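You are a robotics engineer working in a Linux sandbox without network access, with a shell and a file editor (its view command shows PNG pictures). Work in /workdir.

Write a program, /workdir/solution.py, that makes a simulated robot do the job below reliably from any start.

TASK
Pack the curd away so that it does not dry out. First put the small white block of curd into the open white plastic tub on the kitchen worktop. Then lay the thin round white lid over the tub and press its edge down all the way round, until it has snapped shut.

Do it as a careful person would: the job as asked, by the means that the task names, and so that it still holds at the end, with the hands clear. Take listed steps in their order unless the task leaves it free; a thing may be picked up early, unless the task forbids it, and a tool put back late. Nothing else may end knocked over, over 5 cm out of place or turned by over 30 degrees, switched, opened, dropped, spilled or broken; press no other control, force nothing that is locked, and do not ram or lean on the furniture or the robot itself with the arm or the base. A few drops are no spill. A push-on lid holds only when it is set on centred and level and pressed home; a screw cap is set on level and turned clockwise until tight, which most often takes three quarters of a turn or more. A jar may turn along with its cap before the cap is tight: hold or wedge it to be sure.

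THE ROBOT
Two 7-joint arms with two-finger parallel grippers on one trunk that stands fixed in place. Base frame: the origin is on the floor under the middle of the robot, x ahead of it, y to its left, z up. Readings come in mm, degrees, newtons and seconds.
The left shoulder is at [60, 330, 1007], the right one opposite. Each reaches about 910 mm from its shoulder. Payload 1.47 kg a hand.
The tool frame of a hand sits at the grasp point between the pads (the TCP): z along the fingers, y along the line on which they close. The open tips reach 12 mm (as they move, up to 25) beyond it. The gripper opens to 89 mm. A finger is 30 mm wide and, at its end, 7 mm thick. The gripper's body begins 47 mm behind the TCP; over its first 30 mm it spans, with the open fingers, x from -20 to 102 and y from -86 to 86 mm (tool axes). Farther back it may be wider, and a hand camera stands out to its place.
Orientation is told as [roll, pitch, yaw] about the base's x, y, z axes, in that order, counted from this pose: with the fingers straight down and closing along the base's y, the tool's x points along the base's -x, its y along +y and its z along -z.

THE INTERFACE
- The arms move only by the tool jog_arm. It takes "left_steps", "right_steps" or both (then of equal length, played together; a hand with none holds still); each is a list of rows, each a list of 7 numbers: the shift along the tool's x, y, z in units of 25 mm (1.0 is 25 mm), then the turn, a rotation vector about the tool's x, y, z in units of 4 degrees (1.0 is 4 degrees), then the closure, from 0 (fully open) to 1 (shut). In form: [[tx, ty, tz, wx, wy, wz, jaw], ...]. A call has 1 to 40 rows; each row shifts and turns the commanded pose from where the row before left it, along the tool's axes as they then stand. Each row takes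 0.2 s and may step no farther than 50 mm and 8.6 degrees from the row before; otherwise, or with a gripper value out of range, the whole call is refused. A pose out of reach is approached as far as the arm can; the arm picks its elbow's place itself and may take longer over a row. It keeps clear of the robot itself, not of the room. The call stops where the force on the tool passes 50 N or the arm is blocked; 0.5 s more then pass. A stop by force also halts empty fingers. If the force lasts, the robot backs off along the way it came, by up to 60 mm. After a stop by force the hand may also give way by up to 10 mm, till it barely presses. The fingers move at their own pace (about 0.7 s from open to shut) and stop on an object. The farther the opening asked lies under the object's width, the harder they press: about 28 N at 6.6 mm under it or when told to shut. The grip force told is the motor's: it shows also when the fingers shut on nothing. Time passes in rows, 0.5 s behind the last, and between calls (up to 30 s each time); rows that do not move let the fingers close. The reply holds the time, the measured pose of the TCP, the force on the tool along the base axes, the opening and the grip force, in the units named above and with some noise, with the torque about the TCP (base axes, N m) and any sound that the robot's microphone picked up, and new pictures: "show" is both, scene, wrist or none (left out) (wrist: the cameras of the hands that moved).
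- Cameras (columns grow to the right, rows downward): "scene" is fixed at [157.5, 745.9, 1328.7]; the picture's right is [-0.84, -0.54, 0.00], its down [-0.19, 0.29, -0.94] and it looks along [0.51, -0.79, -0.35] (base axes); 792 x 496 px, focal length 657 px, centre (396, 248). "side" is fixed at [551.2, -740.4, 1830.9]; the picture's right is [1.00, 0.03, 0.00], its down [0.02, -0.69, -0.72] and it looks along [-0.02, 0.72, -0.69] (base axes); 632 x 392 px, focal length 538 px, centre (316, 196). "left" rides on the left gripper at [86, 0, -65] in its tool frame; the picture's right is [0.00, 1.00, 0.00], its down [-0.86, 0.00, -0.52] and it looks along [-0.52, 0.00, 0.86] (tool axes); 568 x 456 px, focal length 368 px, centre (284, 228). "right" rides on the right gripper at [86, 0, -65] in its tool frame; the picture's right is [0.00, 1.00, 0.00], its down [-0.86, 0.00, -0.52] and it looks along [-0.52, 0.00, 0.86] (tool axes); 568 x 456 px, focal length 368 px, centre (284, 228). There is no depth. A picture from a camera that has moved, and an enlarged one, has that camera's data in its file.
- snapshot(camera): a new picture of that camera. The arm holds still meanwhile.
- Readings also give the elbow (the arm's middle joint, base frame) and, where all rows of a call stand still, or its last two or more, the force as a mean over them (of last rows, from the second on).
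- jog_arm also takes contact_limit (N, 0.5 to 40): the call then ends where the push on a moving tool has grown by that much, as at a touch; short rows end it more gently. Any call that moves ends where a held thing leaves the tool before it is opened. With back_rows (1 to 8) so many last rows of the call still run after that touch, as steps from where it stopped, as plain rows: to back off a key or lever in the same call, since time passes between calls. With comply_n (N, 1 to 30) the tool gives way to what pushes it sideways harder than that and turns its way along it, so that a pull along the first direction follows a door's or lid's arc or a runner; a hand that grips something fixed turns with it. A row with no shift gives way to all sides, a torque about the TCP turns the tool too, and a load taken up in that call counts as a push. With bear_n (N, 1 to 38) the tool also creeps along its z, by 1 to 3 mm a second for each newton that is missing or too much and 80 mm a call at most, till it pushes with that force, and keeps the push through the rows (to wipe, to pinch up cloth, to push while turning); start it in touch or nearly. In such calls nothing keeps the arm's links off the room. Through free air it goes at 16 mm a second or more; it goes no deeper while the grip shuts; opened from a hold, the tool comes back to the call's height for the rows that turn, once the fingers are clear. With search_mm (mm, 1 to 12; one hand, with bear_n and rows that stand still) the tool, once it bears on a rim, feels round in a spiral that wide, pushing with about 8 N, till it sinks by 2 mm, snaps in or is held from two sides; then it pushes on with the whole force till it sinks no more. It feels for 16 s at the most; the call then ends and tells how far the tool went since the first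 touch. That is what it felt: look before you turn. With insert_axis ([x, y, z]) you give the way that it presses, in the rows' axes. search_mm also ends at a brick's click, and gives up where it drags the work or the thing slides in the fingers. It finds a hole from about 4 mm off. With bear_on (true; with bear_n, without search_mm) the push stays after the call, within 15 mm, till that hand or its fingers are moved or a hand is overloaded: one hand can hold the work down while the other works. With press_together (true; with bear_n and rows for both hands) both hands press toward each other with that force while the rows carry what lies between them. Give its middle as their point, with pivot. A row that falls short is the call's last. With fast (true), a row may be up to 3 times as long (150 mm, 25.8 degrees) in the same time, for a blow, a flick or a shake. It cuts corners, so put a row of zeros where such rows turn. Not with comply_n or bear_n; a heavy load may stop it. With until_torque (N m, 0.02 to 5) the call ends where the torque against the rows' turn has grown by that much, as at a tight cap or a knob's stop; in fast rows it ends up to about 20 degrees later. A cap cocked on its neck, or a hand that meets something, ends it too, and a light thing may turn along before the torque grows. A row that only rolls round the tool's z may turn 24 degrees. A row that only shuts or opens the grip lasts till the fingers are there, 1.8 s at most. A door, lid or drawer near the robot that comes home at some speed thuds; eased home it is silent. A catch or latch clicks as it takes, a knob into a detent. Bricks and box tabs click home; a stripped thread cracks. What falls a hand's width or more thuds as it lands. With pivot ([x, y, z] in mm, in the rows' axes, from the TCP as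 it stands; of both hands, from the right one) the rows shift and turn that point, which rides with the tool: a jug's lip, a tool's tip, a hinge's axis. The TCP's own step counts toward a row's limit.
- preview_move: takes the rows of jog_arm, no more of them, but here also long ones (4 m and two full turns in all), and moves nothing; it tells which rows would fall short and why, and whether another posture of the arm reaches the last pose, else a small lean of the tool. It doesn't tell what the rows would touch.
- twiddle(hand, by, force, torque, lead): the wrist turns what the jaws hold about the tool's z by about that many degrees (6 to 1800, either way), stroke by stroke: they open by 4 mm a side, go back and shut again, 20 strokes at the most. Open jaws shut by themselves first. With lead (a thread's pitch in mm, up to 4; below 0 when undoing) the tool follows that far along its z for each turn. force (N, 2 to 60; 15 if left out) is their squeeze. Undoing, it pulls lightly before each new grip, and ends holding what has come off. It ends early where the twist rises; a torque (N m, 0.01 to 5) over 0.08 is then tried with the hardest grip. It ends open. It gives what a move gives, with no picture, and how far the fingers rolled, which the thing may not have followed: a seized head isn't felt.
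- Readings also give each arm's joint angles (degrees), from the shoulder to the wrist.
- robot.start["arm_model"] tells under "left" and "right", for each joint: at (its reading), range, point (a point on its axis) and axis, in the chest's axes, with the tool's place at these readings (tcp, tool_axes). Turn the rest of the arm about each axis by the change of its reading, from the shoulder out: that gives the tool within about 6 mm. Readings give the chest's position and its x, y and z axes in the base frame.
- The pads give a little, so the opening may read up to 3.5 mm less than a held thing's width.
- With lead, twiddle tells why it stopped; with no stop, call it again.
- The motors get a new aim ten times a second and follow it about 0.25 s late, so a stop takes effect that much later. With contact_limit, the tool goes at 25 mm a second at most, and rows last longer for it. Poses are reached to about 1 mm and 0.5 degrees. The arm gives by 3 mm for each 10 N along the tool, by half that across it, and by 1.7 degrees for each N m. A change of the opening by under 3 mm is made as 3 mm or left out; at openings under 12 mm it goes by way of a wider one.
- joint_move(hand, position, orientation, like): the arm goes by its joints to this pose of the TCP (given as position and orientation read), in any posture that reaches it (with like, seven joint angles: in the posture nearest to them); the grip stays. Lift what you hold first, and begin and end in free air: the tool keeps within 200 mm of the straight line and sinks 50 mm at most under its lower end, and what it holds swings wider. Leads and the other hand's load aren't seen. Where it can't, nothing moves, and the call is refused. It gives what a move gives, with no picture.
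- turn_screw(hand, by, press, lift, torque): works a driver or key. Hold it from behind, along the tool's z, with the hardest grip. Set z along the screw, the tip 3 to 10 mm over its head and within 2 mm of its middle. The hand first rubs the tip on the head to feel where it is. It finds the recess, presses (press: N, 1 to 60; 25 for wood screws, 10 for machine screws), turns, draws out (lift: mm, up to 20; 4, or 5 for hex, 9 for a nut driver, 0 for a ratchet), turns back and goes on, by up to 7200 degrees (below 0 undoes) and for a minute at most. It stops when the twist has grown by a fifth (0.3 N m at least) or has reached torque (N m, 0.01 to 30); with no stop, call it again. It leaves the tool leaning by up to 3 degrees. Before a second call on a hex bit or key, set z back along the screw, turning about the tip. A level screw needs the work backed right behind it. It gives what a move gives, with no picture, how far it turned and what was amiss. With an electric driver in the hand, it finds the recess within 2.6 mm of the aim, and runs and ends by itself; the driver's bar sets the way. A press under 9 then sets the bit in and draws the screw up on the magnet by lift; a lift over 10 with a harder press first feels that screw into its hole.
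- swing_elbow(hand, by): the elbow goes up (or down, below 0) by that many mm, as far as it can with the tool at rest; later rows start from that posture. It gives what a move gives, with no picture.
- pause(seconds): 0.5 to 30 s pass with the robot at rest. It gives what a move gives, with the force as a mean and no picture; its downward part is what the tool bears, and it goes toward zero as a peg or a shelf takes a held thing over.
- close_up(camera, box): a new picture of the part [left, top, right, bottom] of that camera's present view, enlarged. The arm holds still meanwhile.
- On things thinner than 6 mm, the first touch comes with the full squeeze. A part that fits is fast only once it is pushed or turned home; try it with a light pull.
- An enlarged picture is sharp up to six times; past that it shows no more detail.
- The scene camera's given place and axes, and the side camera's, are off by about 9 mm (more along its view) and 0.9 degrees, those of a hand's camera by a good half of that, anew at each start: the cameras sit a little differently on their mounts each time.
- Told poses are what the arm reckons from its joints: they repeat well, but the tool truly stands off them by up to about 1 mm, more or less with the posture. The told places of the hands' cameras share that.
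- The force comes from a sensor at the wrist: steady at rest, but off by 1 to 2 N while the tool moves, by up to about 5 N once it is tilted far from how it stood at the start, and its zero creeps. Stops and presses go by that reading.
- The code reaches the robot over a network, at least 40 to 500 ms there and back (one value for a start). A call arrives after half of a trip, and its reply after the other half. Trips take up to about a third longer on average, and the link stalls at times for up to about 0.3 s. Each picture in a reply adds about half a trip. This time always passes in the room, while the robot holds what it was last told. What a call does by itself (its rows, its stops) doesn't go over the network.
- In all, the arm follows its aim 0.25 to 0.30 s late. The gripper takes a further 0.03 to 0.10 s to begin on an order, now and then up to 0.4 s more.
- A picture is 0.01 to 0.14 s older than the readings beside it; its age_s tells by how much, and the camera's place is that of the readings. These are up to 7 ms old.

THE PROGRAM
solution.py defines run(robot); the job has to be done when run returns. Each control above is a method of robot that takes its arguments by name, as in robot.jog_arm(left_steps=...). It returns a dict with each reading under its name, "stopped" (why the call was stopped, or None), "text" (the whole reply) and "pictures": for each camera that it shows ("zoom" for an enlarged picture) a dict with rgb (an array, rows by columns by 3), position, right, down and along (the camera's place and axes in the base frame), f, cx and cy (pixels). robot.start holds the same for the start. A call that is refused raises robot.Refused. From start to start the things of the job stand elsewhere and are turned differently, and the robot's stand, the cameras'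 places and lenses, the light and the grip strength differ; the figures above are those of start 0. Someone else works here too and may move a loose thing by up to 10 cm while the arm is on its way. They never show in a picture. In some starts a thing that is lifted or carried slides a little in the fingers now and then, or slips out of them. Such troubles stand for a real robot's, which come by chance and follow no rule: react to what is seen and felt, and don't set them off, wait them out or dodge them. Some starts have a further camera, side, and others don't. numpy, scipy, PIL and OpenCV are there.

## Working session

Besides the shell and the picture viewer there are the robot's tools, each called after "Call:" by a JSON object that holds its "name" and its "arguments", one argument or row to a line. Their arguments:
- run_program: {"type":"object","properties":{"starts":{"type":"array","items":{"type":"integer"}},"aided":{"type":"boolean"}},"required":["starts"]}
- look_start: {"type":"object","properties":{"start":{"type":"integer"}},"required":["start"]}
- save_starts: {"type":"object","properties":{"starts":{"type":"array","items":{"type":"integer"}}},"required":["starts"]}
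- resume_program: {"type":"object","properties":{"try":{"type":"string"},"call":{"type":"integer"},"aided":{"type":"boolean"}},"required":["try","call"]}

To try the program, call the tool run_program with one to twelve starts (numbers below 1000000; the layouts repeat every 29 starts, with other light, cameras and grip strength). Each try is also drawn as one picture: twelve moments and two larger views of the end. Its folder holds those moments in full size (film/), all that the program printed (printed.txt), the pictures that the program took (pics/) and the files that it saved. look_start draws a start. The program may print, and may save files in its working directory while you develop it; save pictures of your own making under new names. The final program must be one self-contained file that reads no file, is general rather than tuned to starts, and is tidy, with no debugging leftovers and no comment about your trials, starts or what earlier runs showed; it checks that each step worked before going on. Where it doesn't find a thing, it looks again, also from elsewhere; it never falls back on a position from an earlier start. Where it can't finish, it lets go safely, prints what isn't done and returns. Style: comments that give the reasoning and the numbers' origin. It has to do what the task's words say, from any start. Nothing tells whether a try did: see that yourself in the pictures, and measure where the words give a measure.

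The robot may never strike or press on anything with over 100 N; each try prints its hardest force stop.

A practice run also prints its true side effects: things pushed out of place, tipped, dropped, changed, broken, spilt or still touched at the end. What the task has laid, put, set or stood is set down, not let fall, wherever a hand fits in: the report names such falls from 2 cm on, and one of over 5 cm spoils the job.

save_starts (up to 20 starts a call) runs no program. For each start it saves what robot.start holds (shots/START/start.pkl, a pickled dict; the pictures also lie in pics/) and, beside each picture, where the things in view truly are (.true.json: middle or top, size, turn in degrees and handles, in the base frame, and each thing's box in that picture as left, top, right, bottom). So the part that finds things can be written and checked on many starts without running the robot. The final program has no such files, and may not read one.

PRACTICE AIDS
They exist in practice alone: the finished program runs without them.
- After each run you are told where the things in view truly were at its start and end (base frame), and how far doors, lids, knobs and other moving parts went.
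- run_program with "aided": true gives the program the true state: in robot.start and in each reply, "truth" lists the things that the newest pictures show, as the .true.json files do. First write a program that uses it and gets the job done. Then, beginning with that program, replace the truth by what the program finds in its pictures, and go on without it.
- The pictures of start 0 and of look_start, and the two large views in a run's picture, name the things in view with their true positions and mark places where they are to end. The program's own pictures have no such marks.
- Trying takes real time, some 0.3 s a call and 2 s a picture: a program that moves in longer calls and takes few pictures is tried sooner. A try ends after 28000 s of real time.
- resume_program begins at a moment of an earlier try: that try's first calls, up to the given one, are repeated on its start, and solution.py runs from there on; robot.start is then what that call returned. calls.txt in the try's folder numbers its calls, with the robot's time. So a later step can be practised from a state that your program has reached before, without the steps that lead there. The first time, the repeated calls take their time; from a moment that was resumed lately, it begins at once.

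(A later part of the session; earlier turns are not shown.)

```bash
cd /workdir; sed -n 1,520p solution.py
```

```text
"""Put the curd into the tub, lay the lid on and press it shut.

Plan
  1. Look down on the worktop, find the furniture, tub, lid and curd, and correct the mounts
     of the two hand cameras from several views of a circle of known size.
  2. Take the curd gently by its top and lower it as far into the tub as the hand fits.
  3. The lid is wider than the jaws: draw it over the worktop's edge, pinch it by its faces,
     hook its far edge over the tub's rim and draw the fingers out.
  4. Press across the lid until it snaps, then press its edge down all the way round.
Each step is checked by camera, touch or sound and repeated from a fresh look if it failed, so a
thing that was moved or has slipped is found anew. Every move is checked beforehand against a
model of the arm and the furniture, since the robot keeps clear of itself only.

Units are mm, degrees and newtons, in the base frame unless the tool frame is named.
"""
import contextlib
import functools
import itertools

import cv2
import numpy as np
from scipy.optimize import least_squares
from scipy.spatial.transform import Rotation

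# Measured sizes of the things; their places are always taken from the pictures.
TOP = 830.0                       # height of the worktop
RIM = TOP + 122.0                 # height of the tub's rim
TUB_FLOOR = TOP + 4.0
TUB_R, TUB_FOOT_R = 67.0, 60.5    # outer radius at the rim and at the foot
LID_R, LID_H = 71.0, 9.7
LID_SEATED = RIM + 5.0            # the lid's top when its skirt hangs round the rim
CURD_W, CURD_H = 53.5, 40.0       # a lumpy block, 55 by 52 in plan
CURD_R = 33.0                     # to its corners

OVERLAP = 30.0                    # the fingertips reach this far down the curd, well past its bulge
DRAG = np.array([-80.0, 0, 0])    # a curd in a nook is drawn this far toward the robot: about half a hand's width
BITE = 10.0                       # how far the fingertips reach in over the lid's edge
LAID = RIM + 25.0                 # height of that pinch when laying: the lower finger, 15 mm thick, clears the rim
DIP = 9.0                         # from that height, this slope puts the lid's far edge down on the rim
OVERSHOOT = 6.0                   # it is lowered this far beyond the middle, so that its far skirt misses the rim
TWIST = 14.0                      # a lid that binds is turned this far either way; its tight spots are 22 apart
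ASTRAY = 22.0                     # a tub farther than this from its place is slid back: under half of the 50 allowed
CARRY = RIM + 35.0                # height of the underside of what is carried over the tub

OPEN = 89.0                                        # widest opening of the jaws
CAMERA = np.array([86.0, 0.0, -65.0])              # a hand's camera in the tool frame
CAMERA_TILT = 31.2                                 # it looks this far from the tool's z, toward the fingers
WRIST = 270.0                                      # from the TCP back to the wrist
STRETCHED = 22.0                                   # the elbow's reading when the arm is nearly straight
DOWN = np.diag([-1.0, 1.0, -1.0])                  # the tool's axes at orientation [0, 0, 0]
UP = np.array([0.0, 0.0, 1.0])
NOTHING = np.zeros((0, 4))                         # the load of an empty hand
SIDE = {"left": 1, "right": -1}
OTHER = {"left": "right", "right": "left"}

# Turns of a downward hand, the easiest first: any, counted from the arm's line of reach, and
# those that put its two fingers about in line with a bearing.
ANY_WAY = np.array([180, 135, 225, 90, 270, 0])
SEESAW = np.array([90, 270, 110, 70, 290, 250, 130, 50, 310, 230])


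class Failed(Exception):
    """A step could not be done; the message says why."""


class OutOfReach(Failed):
    """A hand or its camera cannot be brought to a place."""


# ---------------------------------------------------------------- geometry

def at(xy, z):
    return np.array([xy[0], xy[1], z], float)


def bearing(degrees):
    """Level unit vector(s) at this angle from the base's x."""
    a = np.radians(degrees)
    return np.stack([np.cos(a), np.sin(a), np.zeros_like(a)], -1)


def turn(vector):
    return Rotation.from_rotvec(vector, degrees=True).as_matrix()


def turn_between(a, b):
    """Rotation vector, in a's axes, that takes the axes a to the axes b."""
    return Rotation.from_matrix(a.T @ b).as_rotvec(degrees=True)


def distance(a, b):
    """Distance in plan."""
    return float(np.hypot(a[0] - b[0], a[1] - b[1]))


def downward(yaw, lean=0.0, sideways=0.0):
    """Fingers down and the camera on the side opposite to the bearing `yaw`.

    `lean` swings the fingertips toward that bearing and keeps the closing line level;
    `sideways` swings them along the closing line.
    """
    return turn(UP * yaw) @ turn([sideways, 0, 0]) @ turn([0, -lean, 0]) @ DOWN


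def level(heading, dip=0.0):
    """Fingers pointing along `heading`, `dip` below level, one over the other; camera on the left."""
    z = bearing(heading) * np.cos(np.radians(dip)) - UP * np.sin(np.radians(dip))
    x = bearing(heading + 90.0)
    return np.column_stack([x, np.cross(z, x), z])


def tip_reach(width):
    """How far the fingertips stand beyond the TCP. They swing on 55 mm links: 12 open, 25 nearly shut."""
    return np.sqrt(55.0 ** 2 - (width / 2 - 9.0) ** 2) - 30.0


PINCHED = np.array([0.0, 0.0, tip_reach(LID_H) - BITE + LID_R])    # the held lid's middle in the tool frame


def fingertip(axes, width):
    """From the TCP to the middle of the fingertips' lowest edge (a finger is 30 mm wide)."""
    return axes @ [-15.0 * np.clip(axes[2, 0] / 0.05, -1, 1), 0.0, tip_reach(width)]


@functools.lru_cache(maxsize=64)
def hand_balls(width):
    """The hand as balls (x, y, z, radius) in the tool frame, measured from pictures of it."""
    tip, half = tip_reach(width), width / 2
    knuckle = np.array([48.0 + 0.37 * width, -46.0 - 0.0021 * width ** 2])
    root = np.array([half + 10, tip - 45])
    balls = []
    for s in (-1, 1):
        for x in (-11, 0, 11):
            balls += [(x, s * (half + 4), tip - 4, 4), (x, s * (half + 6), tip - 16, 6),
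                      (x, s * (half + 6), tip - 30, 6)]
        balls += [(0, s * y, z, 7) for y, z in np.linspace(root, knuckle, 6)]
        balls += [(0, s * y, z, 8) for y, z in np.linspace(knuckle, (50, -80), 3)]
        balls += [(x, s * y, -57, 10) for x in (-13, 13) for y in (0, 21, 42)]
        balls += [(0, s * 22, -82, 30), (0, s * 17, -118, 35)]
        balls += [(-45, s * 8, z, 14) for z in (-91, -111)]           # box opposite the camera
    balls += [(0, 0, -155, 40), (0, 0, -195, 42)]                     # flange and wrist
    balls += [(45, 0, -113, 7), (58, 0, -104, 7), (71, 0, -96, 7)]    # the camera's strut
    balls += [(92, 0, -74, 22), (100, 0, -84, 20)]                    # the camera
    return np.array(balls, float)


def lid_balls(centre):
    """The lid between level fingers as balls in the tool frame, thick enough to cover its sag."""
    ring = (LID_R - 8) * bearing(np.arange(0, 360, 20.0))[:, [0, 2, 1]]
    return np.column_stack([centre + np.vstack([ring, ring / 2]), np.full(36, 8.0)])


def placed(balls, position, axes):
    return np.column_stack([balls[:, :3] @ axes.T + position, balls[:, 3]])


class Arm:
    """Kinematics of one arm, from the model in robot.start."""

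    def __init__(self, start, hand):
        model = start["arm_model"][hand]
        chest, origin = np.array(start["chest axes"]).T, np.array(start["chest position"])
        self.zero = np.array(model["at"])
        self.low, self.high = np.array(model["range"]).T
        self.points = np.array(model["point"]) @ chest.T + origin
        self.axes = np.array(model["axis"]) @ chest.T
        self.axes /= np.linalg.norm(self.axes, axis=1)[:, None]
        self.tcp = chest @ model["tcp"] + origin
        self.tool = chest @ np.array(model["tool_axes"]).T

    def forward(self, joints):
        """The TCP, the tool's axes, and each joint's point and axis."""
        rotation, shift, points, axes = np.eye(3), np.zeros(3), [], []
        for step, point, axis in zip(turn(self.axes * (joints - self.zero)[:, None]),
                                     self.points, self.axes):
            points.append(rotation @ point + shift)
            axes.append(rotation @ axis)
            shift = shift + rotation @ (point - step @ point)
            rotation = rotation @ step
        return rotation @ self.tcp + shift, rotation @ self.tool, np.array(points), np.array(axes)

    def solve(self, position, axes, seed, relax=0):
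        """Joint angles near `seed` for a pose, or None.

        Damped least squares, in which 300 mm count as one radian. For the first `relax` rounds
        the spare freedom lifts the elbow and keeps off the joints' ends.
        """
        joints, low, high = np.array(seed, float), self.low + 6, self.high - 6
        for k in range(relax + 25):
            tcp, tool, points, joint_axes = self.forward(joints)
            error = np.r_[(position - tcp) / 300, np.radians(tool @ turn_between(tool, axes))]
            if k >= relax and np.abs(error).max() < 0.002:
                return joints
            jacobian = np.vstack([np.cross(joint_axes, tcp - points).T / 300, joint_axes.T])
            wish = np.zeros(7)
            if k < relax:
                wish[:3] = 0.3 * np.cross(joint_axes[:3], points[3] - points[:3])[:, 2] / 300
                wish += 0.02 * (np.maximum(low + 15 - joints, 0) - np.maximum(joints - high + 15, 0))
            for _ in range(2):    # a joint that would pass its end is left out on the second go
                inverse = jacobian.T @ np.linalg.inv(jacobian @ jacobian.T + 1e-3 * np.eye(6))
                step = np.degrees(inverse @ (error - jacobian @ wish) + wish)
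                stuck = ((joints <= low) & (step < 0)) | ((joints >= high) & (step > 0))
                if not stuck.any():
                    break
                jacobian[:, stuck], wish[stuck] = 0, 0
            joints = np.clip(joints + step * min(1, 20 / (np.abs(step).max() + 1e-9)), low, high)
        return None

    def postures(self, position, axes):
        """Elbow-up postures for a pose: the wrist unflipped for a downward hand, flipped for a level one."""
        reach = position - self.points[0]
        if np.linalg.norm(position - WRIST * axes[:, 2] - self.points[1]) > 800:    # more than the arm is long
            return []
        swing = np.degrees(np.arctan2(reach[1], reach[0])) * np.sign(self.axes[0, 2])
        flat = axes[2, 2] > -0.35
        found = []
        for twist, bend in [(-140, 70), (140, 70)] if flat else [(0, 70)]:
            seed = np.array([swing, 25, 0, 120 if flat else 95, twist, bend, 0], float)
            _, tool, _, joint_axes = self.forward(seed)
            roll = turn_between(tool, axes)[2] * np.sign(joint_axes[6] @ tool[:, 2])
            for last in [roll] if abs(roll) < 130 else [roll, -roll]:
                seed[6] = np.clip(last, -160, 160)
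                joints = self.solve(position, axes, seed, relax=20)
                if joints is not None and joints[3] > STRETCHED + 6:
                    found.append(joints)
        return found

    def roll(self, joints):
        """Postures along half a turn of the hand about its fingers, the way that the last joint has room for."""
        return joints - np.outer(np.linspace(0, np.copysign(180, joints[6]), 13), np.eye(7)[6])

    def balls(self, joints):
        """Elbow, forearm and wrist as balls; the radii take in the motors' housings."""
        _, _, points, axes = self.forward(joints)
        elbow, wrist = points[3], points[5]
        kink = wrist - axes[4] * ((wrist - elbow) @ axes[4]) * 0.75
        head = points[6] + axes[6] * ((wrist - points[6]) @ axes[6])
        return np.array([[*elbow, 75], [*wrist, 68], [*head, 55]]
                        + [[*p, 55] for p in np.linspace(kink, wrist, 5)[:-1]])


class Room:
    """What the hands must keep clear of. The robot stands square to the worktop.

    Three landmarks are found in the pictures: the worktop's front edge, the seam between its
    two slabs (the wire rack is fixed to the right one) and the side of the wooden crate (the
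    stereo stands behind it). The furniture is measured from them, as boxes of x, y and z ranges.
    While the seam is not seen, the rack and the side table are taken as large as they could be.
    """

    def __init__(self, edge, crate, seam=None):
        self.edge, self.crate = edge, crate
        self.stereo = crate - 240                               # the stereo's right side
        self.end = -415.0 if seam is None else seam - 615       # the worktop's right end
        self.tub = None
        e, s, far = edge, self.stereo, 2000
        rack = far if seam is None else seam - 113
        self.worktop = np.array([[e - 1, far, -far, far, 0, TOP]], float)
        self.furniture = np.array([
            [e + 262, far, s - 3, far, TOP, 1168],                      # stereo
            [e + 245, far, s + 12, far, 865, 965],                      # its cassette flaps
            [e + 235, far, s + 20, far, 995, 1045],                     # its knobs
            [e + 320, far, s, far, 1168, 1340],                         # what stands on it
            [e + 290, far, -far, rack, TOP, 1350],                      # wire rack
            [e + 250, far, -far, far, 1340, far],                       # wall cupboards
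            [e - 17, e + 237, crate, far, TOP, 945],                    # crate
            [e - 17, e + 27, crate, crate + 40, TOP, 1002],             # its corner posts
            [e + 195, e + 237, crate, crate + 40, TOP, 1002],
            [e - 17, e + 237, crate + 380, crate + 420, TOP, 1002],
            [e - 40, far, -far, self.end - 30, 0, 1000],                # side table with baskets
            [-200, 135, -430, 430, 0, 742],                             # the robot's own stand
        ], float)

    def clearance(self, balls, tub=True, worktop=True):
        """Smallest gap between the balls and the room."""
        boxes = np.vstack([self.furniture, self.worktop]) if worktop else self.furniture
        p, r = balls[:, None, :3], balls[:, 3]
        out = np.maximum(np.maximum(boxes[:, 0::2] - p, p - boxes[:, 1::2]), 0)
        gap = (np.linalg.norm(out, axis=2).min(1) - r).min()
        if tub and self.tub is not None:
            wall = np.interp(balls[:, 2], [TOP, RIM], [TUB_FOOT_R, TUB_R]) + 1
            radial = np.maximum(np.hypot(*(balls[:, :2] - self.tub).T) - wall, 0)
            gap = min(gap, (np.hypot(radial, np.maximum(balls[:, 2] - LID_SEATED, 0)) - r).min())
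        return float(gap)


def wall_gap(balls):
    """Smallest gap between the balls and the wall of the open tub, with its axis at x = y = 0."""
    heights = np.minimum(balls[:, 2], RIM)
    wall = np.interp(heights, [TOP, RIM], [TUB_FOOT_R, TUB_R]) - 1.5
    return float((np.hypot(np.hypot(*balls[:, :2].T) - wall, balls[:, 2] - heights) - balls[:, 3]).min())


# ---------------------------------------------------------------- moving

class Hands:
    """The robot's controls as moves to poses, with the latest readings."""

    def __init__(self, robot):
        self.robot = robot
        self.state = dict(robot.start)
        self.arms = {hand: Arm(robot.start, hand) for hand in SIDE}
        self.asked = {hand: OPEN for hand in SIDE}                # the opening last asked for
        self.load = {hand: NOTHING for hand in SIDE}              # what it holds, as balls in the tool frame
        self.mount = {hand: np.zeros(6) for hand in SIDE}         # correction of its camera
        self.zero = {hand: 0.0 for hand in SIDE}                  # the push that it reads in free air
        self.room = Room(edge=500.0, crate=200.0)                 # on the safe side, until it is seen
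        self.snapped = False                                      # the lid has been heard to snap

    def call(self, control, **arguments):
        reply = getattr(self.robot, control)(**arguments)
        self.state.update(reply)
        self.snapped |= any(line.startswith("heard") and "snap" in line
                            for line in reply["text"].splitlines())
        return reply

    def pose(self, hand):
        angles = self.state[hand + "_orientation"]
        return (np.array(self.state[hand + "_position"], float),
                Rotation.from_euler("xyz", angles, degrees=True).as_matrix() @ DOWN)

    def joints(self, hand):
        return np.array(self.state[hand + "_joint angles"], float)

    def width(self, hand):
        return self.state[hand + "_gripper_width"]

    def squeeze(self, hand):
        """The grip force as a mean of three readings, since one alone is off by 0.3 N."""
        return np.mean([self.call("pause", seconds=0.5)[hand + "_finger_force"] for _ in range(3)])

    def holds(self, hand):
        """True while what the hand took is still between its fingers.

        Without the lid they shut to under half its thickness; without the curd they stay where
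        they are, and their force falls to its noise.
        """
        if len(self.load[hand]) > 0:
            if self.width(hand) < 5 or self.state[hand + "_finger_force"] < 0.7 and self.squeeze(hand) < 0.7:
                self.load[hand] = NOTHING
        return len(self.load[hand]) > 0

    def check_held(self, hand):
        if not self.holds(hand):
            raise Failed(f"what the {hand} hand held slipped out")

    def shape(self, hand):
        balls = hand_balls(self.width(hand))
        return np.vstack([balls, self.load[hand]]) if self.holds(hand) else balls

    def closure(self, hand):
        return float(np.clip(1 - self.asked[hand] / OPEN, 0, 1))

    def grip(self, hand, width):
        if abs(width - self.asked[hand]) > 1:
            self.asked[hand] = width
            self.call("jog_arm", **{hand + "_steps": [[0.0] * 6 + [self.closure(hand)]] * 3})

    def line(self, hand, position, axes=None, step=25.0, **options):
        """Straight to a pose, `step` mm or 6 degrees a row. True if the move was stopped on the way.

        The rows count in 25 mm and 4 degrees; a still one at the end lets the lagging arm arrive.
        """
        for _ in range(4):
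            start, now = self.pose(hand)
            spin = np.zeros(3) if axes is None else turn_between(now, axes)
            count = int(np.clip(np.ceil(max(np.linalg.norm(position - start) / step,
                                            np.linalg.norm(spin) / 6.0)), 1, 39))
            rows = []
            for _ in range(count):
                shift = now.T @ (position - start) / count
                rows.append([*map(float, shift / 25), *map(float, spin / count / 4), self.closure(hand)])
                now = now @ turn(spin / count)
            rows.append([0.0] * 6 + [self.closure(hand)])
            stopped = self.call("jog_arm", **{hand + "_steps": rows}, **options)["stopped"]
            if not self.load_shifted(hand, stopped):
                return bool(stopped)
        return True

    def load_shifted(self, hand, stopped):
        """True if a move was stopped only because the load shifted between the pads, so that it may go on."""
        if "left the tool" not in str(stopped):
            return False
        self.call("pause", seconds=0.5)
        if len(self.load[hand]) > 0:
            self.check_held(hand)
        return True

    def move(self, hand, position, axes=None, step=25.0, within=3.0):
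        """A straight move through free air, which has to arrive."""
        for _ in range(3):
            if self.line(hand, position, axes, step):
                break
            if np.linalg.norm(self.pose(hand)[0] - position) < within:
                return
        raise Failed(f"the {hand} hand did not get where it was sent")

    def shift(self, hand, by, step=15.0, **options):
        return self.line(hand, self.pose(hand)[0] + by, step=step, **options)

    def touch_down(self, hand, position, axes):
        """Come down slowly on something that is expected under this pose. True if it was met.

        2 N is the lightest touch that stands out from the moving sensor's error.
        """
        self.move(hand, position + 14 * UP, axes)
        self.zero[hand] = -axes[:, 2] @ self.call("pause", seconds=0.5)[hand + "_contact_force"]
        return self.line(hand, position - 8 * UP, axes, step=1.0, contact_limit=2.0)

    def rub(self, hand, goal, axes, force, step):
        """After touch_down: go on level to this place, bearing down with `force`."""
        bear = float(max(force + self.zero[hand], 1.0))
        self.line(hand, at(goal, self.pose(hand)[0][2]), axes, step, bear_n=bear)

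    def gap(self, hand, joints, shape=None, **what):
        """Smallest gap between the room and the arm with its hand, in this posture."""
        arm = self.arms[hand]
        shape = self.shape(hand) if shape is None else shape
        return min(self.room.clearance(placed(shape, *arm.forward(joints)[:2]), **what),
                   self.room.clearance(arm.balls(joints)))

    def posture(self, hand, position, axes, margin=20.0, shape=None):
        """The posture with the highest elbow that keeps `margin` from the room, or None."""
        arm = self.arms[hand]
        shape = self.shape(hand) if shape is None else shape
        if self.room.clearance(placed(shape, position, axes)) <= margin:
            return None
        free = [q for q in arm.postures(position, axes) if self.gap(hand, q, shape) > margin]
        return max(free, key=lambda q: arm.forward(q)[2][3, 2], default=None)

    def sweep(self, hand, joints, positions, shape=None, axes=None, **what):
        """Smallest gap while the tool goes from this posture straight through the positions; -1 if it cannot.

        On the first leg it turns to `axes`, if they are given.
        """
        arm = self.arms[hand]
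        start, now = arm.forward(joints)[:2]
        spin, least = np.zeros(3) if axes is None else turn_between(now, axes), np.inf
        for end in positions:
            count = int(max(np.linalg.norm(end - start) / 20, np.linalg.norm(spin) / 10)) + 1
            for position in np.linspace(start, end, count + 1)[1:]:
                now = now @ turn(spin / count)
                joints = arm.solve(position, now, joints)
                if joints is None or joints[3] < STRETCHED:
                    return -1.0
                least = min(least, self.gap(hand, joints, shape, **what))
            start, spin = end, np.zeros(3)
        return least

    def route(self, hand, joints, barred):
        """Postures that lead to this one through free air, by way of a higher or nearer place if need be.

        `barred` lists pairs of postures between which the robot has refused to go.
        """
        arm, now = self.arms[hand], tuple(self.joints(hand))

        def detours(q):
            """The same grip drawn back and up: a little, over the crate's posts, or clear of the worktop."""
            position, axes = arm.forward(q)[:2]
            for x, z in ((position[0] - 25, position[2] + 70), (position[0] - 50, 1070),
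                         (self.room.edge + 130, 1070), (self.room.edge - 60, 1130)):
                aside = arm.solve(np.array([min(position[0], x), position[1], max(position[2], z)]), axes, q)
                if aside is not None:
                    yield tuple(aside)

        @functools.cache
        def gap(a, b):
            """The smallest gap on a leg; it counts as wide if it is hardly less than at an end."""
            if any(np.abs(np.subtract((a, b), leg)).max() < 15 for leg in barred):
                return -1.0
            gaps = [self.gap(hand, q) for q in np.linspace(a, b, 25)]
            return np.inf if min(gaps) > min(gaps[0], gaps[-1]) - 2 else min(gaps)

        stops = [*detours(np.array(now)), *list(detours(joints))[::-1]]
        if barred:    # a long swing is easier in two halves
            stops.append(tuple((now + joints) / 2))
        stops = [q for q in stops if self.gap(hand, np.array(q)) > 12]
        for margin, count in itertools.product((20.0, 10.0), range(5)):
            for route in itertools.combinations(stops, count):
                route += (tuple(joints),)
                if all(gap(a, b) > margin for a, b in zip((now,) + route, route)):
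                    return route
        raise Failed(f"no free way for the {hand} arm")

    def transfer(self, hand, joints):
        """To a posture in free air, by the joints."""
        barred = []
        for _ in range(6):
            if np.abs(joints - self.joints(hand)).max() < 1:
                return
            for stop in self.route(hand, joints, barred):
                position, axes = self.arms[hand].forward(np.array(stop))[:2]
                angles = Rotation.from_matrix(axes @ DOWN).as_euler("xyz", degrees=True)
                try:
                    stopped = self.call("joint_move", hand=hand, position=position.tolist(),
                                        orientation=angles.tolist(), like=[*map(float, stop)])["stopped"]
                except self.robot.Refused:
                    barred.append((self.joints(hand), stop))
                    break
                if self.load_shifted(hand, stopped):
                    break
                if stopped:
                    raise Failed(f"the {hand} arm was stopped on its way")
            else:
                return
        raise Failed(f"the robot finds no way for the {hand} arm")

    def back_off(self, hand):
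        """Into free air after a step went wrong: straight up over the tub, elsewhere back or up."""
        position, axes = self.pose(hand)
        if position[2] < RIM + 50 and position[0] > self.room.edge - 70:
            in_tub = self.room.tub is not None and distance(position, self.room.tub) < 45 and axes[2, 2] < -0.5
            if in_tub or self.holds(hand) and position[2] > RIM:
                self.shift(hand, (RIM + (85 if in_tub else 50) - position[2]) * UP)
            elif not self.holds(hand) or axes[2, 2] < -0.5:
                joints = self.joints(hand)
                least = min(self.gap(hand, joints, worktop=False) - 2, 3)
                for way in (-70 * axes[:, 2], 35 * (UP - axes[:, 2]), 70 * UP):    # the first that is free
                    if self.sweep(hand, joints, [position + way], worktop=False) > least:
                        self.shift(hand, way)
```

```bash
cd /workdir; sed -n 520,1000p solution.py
```

```text
                        self.shift(hand, way)
                        break

    def park(self, hand):
        """Out of the other hand's way, beside the robot and short of the worktop."""
        position = np.array([400.0, 450.0 * SIDE[hand], 1190.0])
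        if np.linalg.norm(self.pose(hand)[0] - position) > 20:
            self.transfer(hand, self.arms[hand].postures(position, downward(180, -20))[0])

    def picture(self, hand):
        return View(self.call("snapshot", camera=hand)["pictures"][hand], self.mount[hand], self.shape(hand))

    def azimuth(self, hand, point):
        reach = point[:2] - self.arms[hand].points[1, :2]
        return float(np.degrees(np.arctan2(reach[1], reach[0])))

    def look(self, hand, point, height=280.0, swing=0.0, slant=0.0, around=0.0):
        """A picture of `point` from `height` above it; from 280 mm, a pixel covers 0.75 mm.

        The camera leans back by `slant`, or as much more as the room and the reach demand;
        `swing` turns the hand about the line of sight, `around` takes it round the point.
        """
        shape = self.shape(hand) if self.holds(hand) else hand_balls(OPEN)
        for more, higher in itertools.product((0, 8, 16, 24, 32, 40), (0, 70)):
            for toward in (self.azimuth(hand, point) + around, 0.0):
                tip = turn(-(slant + more) * bearing(toward + 90))
                axes = tip @ downward(180 + toward + swing, -CAMERA_TILT)
                joints = self.posture(hand, point + (height + higher) * tip @ UP - axes @ CAMERA, axes, 20.0, shape)
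                if joints is not None:
                    self.transfer(hand, joints)
                    if not self.holds(hand):    # open fingers leave the middle of the picture free
                        self.grip(hand, OPEN)
                    return self.picture(hand)
        raise OutOfReach(f"the {hand} camera cannot be brought over {np.round(point[:2])}")


# ---------------------------------------------------------------- seeing

class View:
    """A picture with its camera; `mount` (a shift and a turn in the camera's axes) corrects the told place."""

    def __init__(self, picture, mount, hand):
        self.picture, self.hand = picture, hand    # `hand`: the balls of the hand and its load
        told = np.array([picture["right"], picture["down"], picture["along"]], float)
        self.position = picture["position"] + mount[:3] @ told
        self.axes = turn(mount[3:]).T @ told
        self.f, self.centre = picture["f"], np.array([picture["cx"], picture["cy"]])
        self._colours = None

    def remounted(self, mount):
        return View(self.picture, mount, self.hand)

    def colours(self):
        """The picture, smoothed, plus 12 to damp the grain in the dark; NaN where the fingers are."""
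        if self._colours is None:
            image = cv2.GaussianBlur(self.picture["rgb"].astype(np.float32), (0, 0), 0.7) + 12
            fingers = np.zeros(image.shape[:2], np.uint8)
            sight = turn([0, -CAMERA_TILT, 0]) @ turn([0, 0, 90])
            for (x, y, z), r in zip((self.hand[:, :3] - CAMERA) @ sight, self.hand[:, 3]):
                if z > 40:    # 6 mm are added for the error of the mount
                    u, v = self.centre + self.f * np.array([x, y]) / z
                    cv2.circle(fingers, (int(u), int(v)), int(self.f * (r + 6) / z), 1, -1)
            image[fingers > 0] = np.nan
            self._colours = image
        return self._colours

    def pixel(self, points):
        local = (points - self.position) @ self.axes.T
        return self.centre + self.f * local[..., :2] / np.maximum(local[..., 2:], 1.0)

    def on_plane(self, pixels, z):
        rays = np.concatenate([(pixels - self.centre) / self.f, np.ones_like(pixels[..., :1])], -1) @ self.axes
        return self.position + rays * ((z - self.position[2]) / rays[..., 2])[..., None]

    def sample(self, points):
        """The colours where a grid of points shows; NaN where it does not."""
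        pixels = (self.pixel(points) - 0.5).astype(np.float32)
        return cv2.remap(self.colours(), pixels[..., 0], pixels[..., 1], cv2.INTER_LINEAR,
                         borderValue=(np.nan,) * 3)

    def plan(self, z, xs, ys):
        """The picture as a map of the plane at height z: rows along x, columns along y."""
        x, y = np.meshgrid(xs, ys, indexing="ij")
        return self.sample(np.stack([x, y, np.full_like(x, z)], -1))


def brightness(colours):
    """On a log scale, so that differences do not depend on the light."""
    return np.log(colours.mean(-1))


class Ring:
    """A level circle fitted to the outline of the lid, or of the tub's rim or foot.

    `share` is the part of the round on which the outline was found, `scale` its size over the true
    size (more than 1: it is nearer to the camera than thought). A thing in full view gives a share
    near 1, one that the fingers half hide about 0.5, chance edges up to 0.3.
    """

    def __init__(self, view, centre, radius, z):
        self.view, self.centre, self.scale, self.share = view, np.array(centre[:2], float), 1.0, 0.0
        around = bearing(np.arange(0, 360, 3.0))
        play = 0.002 if radius == TUB_FOOT_R else 0.08    # a short arc does not tell its size
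        for band in (7.0, 4.0, 2.5):    # the outline is sought in an ever narrower band round the last fit
            heights = np.full(len(around), float(z))
            if radius == LID_R:    # where the lid's skirt faces the camera, its foot is the outline
                facing = around @ (view.position - at(self.centre, z)) > radius
                heights -= np.where(facing, LID_H, 1.0)
            offsets = np.arange(-band, band + 0.01, 0.25)
            points = at(self.centre, 0) + around[:, None] * (radius * self.scale + offsets)[:, None]
            points[..., 2] = heights[:, None]
            slope = np.nan_to_num(np.gradient(brightness(view.sample(points)), 0.25, axis=1))
            slope = cv2.GaussianBlur(slope, (0, 0), 1.5, sigmaY=0.5)
            # White things end in a fall of brightness. The tub's rim may instead show as a
            # rise, 1 mm farther in, against its own shaded inside.
            strength = np.maximum(-slope, 0.6 * slope) if radius == TUB_R else -slope
            best, rows = strength.argmax(1), np.arange(len(around))
            good = (best > 0) & (best < len(offsets) - 1) & (strength[rows, best] > 0.015)    # above the grain
            if radius == TUB_FOOT_R:    # only the side that faces the camera shows
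                good &= around @ (view.position - at(self.centre, z)) > radius + 30
            if good.sum() < 20:
                self.share = 0.0
                return
            self.pixels = view.pixel(points[rows, best])[good]
            self.radii = (radius - 1.0 * (slope[rows, best] > 0))[good]
            self.heights = heights[good]
            fit = least_squares(lambda g: self.misfit(view, g[:2], g[2]), [*self.centre, self.scale],
                                bounds=([-np.inf, -np.inf, 1 - play], [np.inf, np.inf, 1 + play]),
                                x_scale=[1, 1, 0.015], loss="cauchy", f_scale=1.0)
            self.centre, self.scale = fit.x[:2], fit.x[2]
            self.share = float((np.abs(fit.fun) < 1.2).sum() / len(around))

    def misfit(self, view, centre, scale=1.0):
        return np.hypot(*(view.on_plane(self.pixels, self.heights)[:, :2] - centre).T) - self.radii * scale


def find_ring(view, radius, z, near, within, beyond=0.0):
    """The best circle of this radius at height z whose centre is `beyond` to `within` mm from `near`."""
    cell, half = 2.0, within + radius + 10
    xs, ys = (np.arange(c - half, c + half, cell) for c in near[:2])
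    image = brightness(view.plan(z - (LID_H / 2 if radius == LID_R else 0), xs, ys))
    gx, gy = (np.nan_to_num(g) for g in np.gradient(image))
    # Every edge votes with its direction, doubled so that its sign does not matter; faint edges vote less.
    slope = gx + 1j * gy
    votes = slope ** 2 / (np.abs(slope) ** 2 + 0.02 ** 2)
    span = np.arange(-int(radius / cell) - 3, int(radius / cell) + 4) * cell
    spoke = span[:, None] + 1j * span[None, :]
    kernel = np.exp(-((np.abs(spoke) - radius) / 2.5) ** 2) * np.exp(2j * np.angle(spoke))
    score = sum(cv2.filter2D(part(votes).astype(np.float32), -1, part(kernel).astype(np.float32),
                             borderType=cv2.BORDER_CONSTANT) for part in (np.real, np.imag))
    away = np.hypot(xs[:, None] - near[0], ys[None, :] - near[1])
    score[(away > within) | (away < beyond)] = -np.inf
    rings = []
    for _ in range(3):
        i, j = np.unravel_index(score.argmax(), score.shape)
        rings.append(Ring(view, (xs[i], ys[j]), radius, z))
        score[max(i - 3, 0):i + 4, max(j - 3, 0):j + 4] = -np.inf
    return max(rings, key=lambda ring: ring.share)


def fit_mount(rings):
    """The camera's mount that makes several views of one circle agree, and the worst view's misfit."""
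    def misfits(guess):
        return [ring.misfit(ring.view.remounted(guess[:6]), guess[6:]) for ring in rings]

    def residuals(guess):
        # A view is good to about 0.5 mm, however many points it has; the mount is told to 5 to 8 mm and 0.5 degrees.
        views = [np.arcsinh(m / 1.5) * 1.5 / (0.5 * np.sqrt(len(m) / 2)) for m in misfits(guess)]
        return np.concatenate(views + [guess[:3] / [5.0, 5.0, 8.0], guess[3:6] / 0.5])

    best = least_squares(residuals, np.r_[np.zeros(6), rings[0].centre]).x
    return best[:6], max(np.median(np.abs(m)) for m in misfits(best))


def tint(colours):
    """Red against green and blue against green, on a log scale: the same in light and shade."""
    logs = np.log(colours)
    return logs[..., [0, 2]] - logs[..., [1]]


def find_edge(view, near, within, ys):
    """The x of the worktop's front edge, where its grey gives way to the floor, or None."""
    xs = np.arange(near - within, near + within + 20, 0.5)
    colours = view.plan(TOP, xs, ys)
    if np.isfinite(colours[-30:, :, 0]).mean() < 0.2:
        return None
    grey = np.nanmedian(tint(colours[-30:]), axis=(0, 1))
    seen = np.isfinite(colours[..., 0])
    like = np.linalg.norm(np.nan_to_num(tint(colours)) - grey, axis=-1) < 0.11    # the tiles are far redder
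    votes = ((like & seen).sum(1) - 0.5 * seen.sum(1)) / len(ys)
    # The edge is the cut that leaves the most grey behind it and the least before it.
    cut = np.cumsum(votes).argmin()
    if not 8 < cut < len(xs) - 30 or votes[cut - 8:cut].mean() > -0.1:
        return None
    return float(xs[cut])


def find_crate(view, edge):
    """The y of the crate's side, the first orange wood left of the worktop's middle, or of the view's end."""
    ys = np.arange(100.0, 700.0, 2.0)
    colours = view.plan(TOP, np.arange(edge + 50, edge + 200, 2.0), ys)
    shades = tint(colours)
    grey = np.nanmedian(shades[:, ys < 220], axis=(0, 1))
    wood = (shades - grey) @ [1, -1] > 0.18    # a fifth more red, against blue, than the worktop has
    blocked = wood.mean(0) + np.isnan(colours[..., 0]).mean(0) > 0.7
    return float(ys[blocked.argmax()] if blocked.any() else ys[-1])


def find_seam(views, edge, crate):
    """The y of the groove that runs from the worktop's edge to the wall, or None."""
    xs, ys = np.arange(edge + 10, edge + 260, 4.0), np.arange(-200.0, crate - 30, 0.5)
    scores = []
    for view in views:
        image = brightness(view.plan(TOP, xs, ys))
        # A groove is darker than the slabs 3 mm to either side, along a good part of its length.
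        groove = np.nan_to_num(np.minimum(np.roll(image, 6, 1), np.roll(image, -6, 1)) - image)
        scores.append((cv2.dilate(groove, np.ones((1, 5), np.uint8)) > 0.04).mean(0))
    score = np.max(scores, 0)
    return float(ys[score.argmax()]) if score.max() > 0.35 else None


def silhouette(view, z, xs, ys, rounds):
    """Which cells of a plan at height z are covered by the hull of these (centre, radius, height) circles."""
    points = np.vstack([at(c, h) + r * bearing(np.arange(0, 360, 10.0)) for c, r, h in rounds])
    flat = view.on_plane(view.pixel(points), z)
    cells = np.column_stack([(flat[:, 1] - ys[0]) / (ys[1] - ys[0]), (flat[:, 0] - xs[0]) / (xs[1] - xs[0])])
    hull = cv2.convexHull(np.clip(cells, -1e4, 1e4).round().astype(np.int32))
    return cv2.fillConvexPoly(np.zeros((len(xs), len(ys)), np.uint8), hull, 1) > 0


def block_reach(view, centre, yaw, ways):
    """How far a curd-sized block at this place seems to reach along each way, on the plane through its middle."""
    corners, z = np.array(list(itertools.product((-1, 1), repeat=3)), float), TOP + CURD_H / 2
    # A box with rounded edges and bulging sides.
    body = np.vstack([corners * [CURD_W / 2 - 4, CURD_W / 2 - 4, CURD_H / 2 - 7],
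                      corners * [CURD_W / 2 - 11, CURD_W / 2 - 11, CURD_H / 2],
                      bearing(np.arange(0, 360, 90.0)) * CURD_W / 2])
    return ((view.on_plane(view.pixel(at(centre, z) + body @ turn(UP * yaw).T), z)[:, :2] - centre) @ ways.T).max(0)


def fit_block(view, outline):
    """Centre, turn and misfit of the curd-sized block whose outline is nearest to this one."""
    ways = bearing(np.arange(0, 360, 10.0))[:, :2]
    middle, fits = (outline.max(0) + outline.min(0)) / 2, []
    for yaw in range(0, 90, 3):
        gap = ((outline - middle) @ ways.T).max(0) - block_reach(view, middle, yaw, ways)
        shift = 2 * gap @ ways / len(ways)
        rest = gap - ways @ shift
        fits.append((np.hypot(rest.std(), 0.5 * rest.mean()), yaw, middle + shift))
    misfit, yaw, centre = min(fits, key=lambda fit: fit[0])
    return centre, float(yaw), float(misfit)


def trace_outline(view, centre, z):
    """The closed line round `centre` along which the brightness falls most sharply, shaded flanks included."""
    ways, radii = bearing(np.arange(0, 360, 5.0)), np.arange(18.0, 52.0, 0.5)
    points = at(centre, z) + ways[:, None] * radii[:, None]
    fall = np.nan_to_num(-np.gradient(brightness(view.sample(points)), axis=1))
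    gain = np.sqrt(np.maximum(fall - cv2.blur(fall, (17, 1)), 0))    # sharp steps count, slopes do not
    cost = 0.015 * np.abs(radii[:, None] - radii) ** 1.5
    total, links = np.zeros(len(radii)), []
    for row in np.tile(gain, (3, 1)):    # three times round, so that the middle lap closes on itself
        links.append((total - cost).argmax(1))
        total = (total - cost).max(1) + row
    path = [total.argmax()]
    for link in links[:0:-1]:
        path.append(link[path[-1]])
    return points[np.arange(len(ways)), path[::-1][len(ways):2 * len(ways)], :2]


def outline_step(view, centre, outline):
    """The fall of brightness across an outline that 70 % of it reach; only the curd has a sharp one all round."""
    out = (outline - centre) / np.linalg.norm(outline - centre, axis=1)[:, None]
    sides = np.insert(outline + np.array([-3, 3])[:, None, None] * out, 2, TOP + CURD_H / 2, axis=2)
    inner, outer = brightness(view.sample(sides))
    return np.percentile(np.nan_to_num(inner - outer, nan=0.2), 30)


def find_curd(view, room, lid):
    """Centre, turn and outline of the best curd-like bright patch on the worktop, or None."""
    z, cell = TOP + CURD_H / 2, 3.0
    xs, ys = np.arange(room.edge - 60, room.edge + 460, cell), np.arange(-560.0, room.crate + 60, cell)
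    colours = cv2.GaussianBlur(view.plan(z, xs, ys), (3, 3), 1.0)
    x, y = np.meshgrid(xs, ys, indexing="ij")
    free = np.isfinite(colours[..., 0]) & (x > room.edge + 5) & (y < room.crate)
    free &= (x < room.edge + 285) | (y < room.stereo + 15)    # not under the stereo
    if room.tub is not None:
        free &= ~silhouette(view, z, xs, ys, [(room.tub, TUB_FOOT_R + 7, TOP), (room.tub, TUB_R + 7, RIM)])
    if lid is not None:
        free &= ~silhouette(view, z, xs, ys, [(lid, LID_R + 7, TOP), (lid, LID_R + 7, TOP + LID_H)])
    if free.sum() < 700:
        return None
    pale = np.linalg.norm(np.nan_to_num(tint(colours)) - np.median(tint(colours[free]), 0), axis=-1) < 0.2
    image = np.where(free & pale, brightness(colours), np.nan)

    def ring(radius):
        """For each cell, the brightness at twelve places round it, in rising order; unseen ones last."""
        steps = np.round(radius / cell * bearing(np.arange(0, 360, 30.0))[:, :2]).astype(int)
        return np.sort([np.roll(image, step, (0, 1)) for step in steps], 0)

    # The curd is a third brighter than the grey worktop: most of its top outshines most of its surround.
    inside, outside = ring(13.0), ring(46.0)
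    seen = np.isfinite(outside).sum(0)
    contrast = inside[3] - np.take_along_axis(outside, (seen * 0.75).astype(int)[None], 0)[0]
    contrast = np.where((seen >= 4) & np.isfinite(inside[8]), contrast, 0)
    found = []
    for _ in range(4):
        best, peak = contrast.argmax(), contrast.max()
        if peak < 0.07:
            break
        near = np.hypot(x - x.flat[best], y - y.flat[best]) < 35
        centre = np.array([grid[near & (contrast > 0.7 * peak)].mean() for grid in (x, y)])
        for _ in range(2):
            outline = trace_outline(view, centre, z)
            centre, yaw, misfit = fit_block(view, outline)
        step = outline_step(view, centre, outline)
        # In the arm's shadow the contrast is low, and the outline has to tell. The curd fits to 1.5 mm
        # (3 mm on its side) with a step of 0.4; glints on the furniture fit worse and have half that step.
        doubt = misfit - 5 * peak - 6 * step
        if step > 0.15 and doubt < 0.8:
            found.append((doubt, (centre, yaw, outline)))
        contrast[near] = 0
    return min(found, key=lambda fit: fit[0])[1] if found else None


def curd_is_at(view, centre, yaw):
    """True if, along most of the outline that the curd would have there, it is brighter inside than outside."""
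    ways = bearing(np.arange(0, 360, 10.0))
    reach = block_reach(view, centre, yaw, ways[:, :2])
    inner, outer = brightness(view.sample(at(centre, TOP + CURD_H / 2) + ways * (reach + [[-14], [6]])[..., None]))
    return np.nanmedian(inner - outer) > 0.14    # the flank toward the camera lies in shade


def disc(view, centre, radius, z):
    """Brightness on a 1 mm grid over a level disc; NaN outside it."""
    span = np.arange(-radius, radius + 1.0)
    image = brightness(view.plan(z, centre[0] + span, centre[1] + span))
    return np.where(np.hypot(span[:, None], span) <= radius, image, np.nan)


def is_covered(view, centre):
    """True if an even surface lies at the height of the rim; an open tub is shaded inside."""
    low, high = np.nanpercentile(disc(view, centre, 55, RIM), [10, 90])
    return high - low < 0.27    # the lid gives about 0.1 at most, the shade 0.5 or more


def floor_relief(view, centre):
    """How uneven the middle of the tub's floor looks. Bare, it gives 0.02 at most; the curd's outline 0.06 or more."""
    image = disc(view, centre, 44, TUB_FLOOR + CURD_H / 2)
    fine, coarse = (cv2.GaussianBlur(image, (k, k), sigma) for k, sigma in ((5, 1.2), (13, 3.5)))
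    return float(np.nanpercentile(np.abs(fine - coarse), 93))


# ---------------------------------------------------------------- the job

class Job(Hands):
    """The steps of the job, with what is known about the things."""

    def __init__(self, robot):
        super().__init__(robot)
        self.lid = self.curd = None    # where they last lay on the worktop
        self.taken_at = {}             # the pose in which a hand last took a thing, and the lift from there
        self.home = None               # where the tub stood at first; it goes back there, whoever has moved it
        self.berth = None              # where it is meant to stand now: at home, or aside to leave room for the hands
        self.doubted = {}              # where a close look last failed to show a thing
        # Too hard a touch turns the tub along with the lid, too light a one slips on it: so the tries differ.
        self.seating_forces = itertools.cycle((1.0, 0.6, 1.4))
        self.balked = False            # the lid has just refused to snap: it is not seated, however it feels
        self.unpressed = [-30, 0, 30, 210, 180, 150]    # the sides of the lid whose edge is still to be pressed

    # ---- finding things

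    def survey(self):
        """Find the furniture and the things, and correct the cameras' mounts."""
        views = {}
        for hand in ("right", "left"):    # high over the worktop's front, the camera straight down
            position = np.array([590.0, 190.0 * SIDE[hand], 1130.0])
            self.transfer(hand, self.arms[hand].postures(position, downward(180, -CAMERA_TILT))[0])
            views[hand] = self.picture(hand)
        self.map_room(views)
        middle = np.array([self.room.edge + 150, 0.0])
        tub, lid = (max((find_ring(view, radius, z, middle, 450) for view in views.values()),
                        key=lambda ring: ring.share) for radius, z in ((TUB_R, RIM), (LID_R, TOP + LID_H)))
        self.room.tub = tub.centre if tub.share > 0.33 else None    # first guesses: each gets a closer look
        self.lid = lid.centre if lid.share > 0.33 else None
        curd = find_curd(views["left"], self.room, self.lid)
        self.curd = None if curd is None else curd[0]
        self.calibrate("right", self.locate_lid, LID_R, TOP + LID_H)
        self.calibrate("left", self.locate_tub, TUB_R, RIM)
        self.map_room({hand: view.remounted(self.mount[hand]) for hand, view in views.items()})
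        self.home = self.berth = self.locate_tub().centre
        return True

    def map_room(self, views):
        edges = [find_edge(view, 545.0, 120.0, view.position[1] + np.arange(-200, 200, 4.0))
                 for view in views.values()]
        edges = [edge for edge in edges if edge is not None]
        if not edges:
            raise Failed("the worktop's edge is not to be seen")
        edge, tub = float(np.mean(edges)), self.room.tub
        crate = find_crate(views["left"], edge)
        self.room = Room(edge, crate, find_seam(views.values(), edge, crate))
        self.room.tub = tub

    def calibrate(self, hand, locate, radius, z):
        """Fit the camera's mount to four views of one circle; again if the thing moved between them."""
        for _ in range(3):
            rings = [locate(hand)]
            centre = at(rings[0].centre, z)
            for swing, slant in ((-50, 8), (50, 8), (0, 22)):
                rings.append(find_ring(self.look(hand, centre, 280.0, swing, slant), radius, z, centre, 25))
            if min(ring.share for ring in rings) > 0.6:
                mount, misfit = fit_mount(rings)
                if misfit < 0.9:
                    self.mount[hand] = mount
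                    return
        raise Failed(f"the {hand} camera's views do not agree")

    def locate(self, hand, what, last, z, find):
        """Look at a thing where it last was, else search the worktop; ends with the camera over it.

        `find(view)` gives the thing's place and a description of it, or None.
        """
        if not self.holds(OTHER[hand]):
            self.park(OTHER[hand])
        room = self.room
        ys = np.arange(room.end + 160, room.crate, 170.0)[::-SIDE[hand]]
        places = [((room.edge + x, y), 380.0 - (z - TOP) / 2) for x in (140, 260) for y in ys]
        if last is not None:
            places = [(last, 280.0), (last, 380.0)] + places
        for place, height in places:
            try:
                for _ in range(3):
                    found = find(self.look(hand, at(place, z), height))
                    if found is None:
                        break
                    if distance(found[0], place) < 30 and height == 280.0:
                        return found[1]
                    place, height = found[0], 280.0
            except OutOfReach:
                continue
        raise Failed(f"the {what} is not to be found")

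    def locate_tub(self, hand="left"):
        """The rim of the open tub."""
        def find(view):
            ring = find_ring(view, TUB_R, RIM, view.on_plane(view.centre, RIM), 260)
            if ring.share > 0.3 and is_covered(view, ring.centre):    # that is the lid, held up
                ring = find_ring(view, TUB_R, RIM, ring.centre, 260, beyond=40)
            return (ring.centre, ring) if ring.share > 0.55 and not is_covered(view, ring.centre) else None
        ring = self.locate(hand, "tub", self.room.tub, RIM, find)
        self.room.tub = ring.centre
        return ring

    def locate_lid(self, hand="right"):
        """The lid on the worktop."""
        def find(view):
            ring = find_ring(view, LID_R, TOP + LID_H, view.on_plane(view.centre, TOP), 260)
            return (ring.centre, ring) if ring.share > 0.55 else None
        ring = self.locate(hand, "lid", self.lid, TOP + LID_H, find)
        self.lid = ring.centre
        return ring

    def locate_curd(self, hand):
        """Notes the curd's place and gives its turn and outline."""
        def find(view):
            found = find_curd(view, self.room, self.lid)
            return None if found is None else (found[0], found)
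        self.curd, yaw, outline = self.locate(hand, "curd", self.curd, TOP + CURD_H / 2, find)
        return yaw, outline

    def confirm(self, what, place, seen):
        """Fail if a close look does not show a thing, unless the look from above has found it there once more."""
        if not seen and (what not in self.doubted or distance(self.doubted[what], place) > 5):
            self.doubted[what] = place
            raise Failed(f"the {what} is no longer where it was")

    def lid_on_tub(self):
        """The lid's middle if it lies on the tub, else None. The tub is then found by its foot, from aslant."""
        self.park("right")
        place = self.room.tub
```

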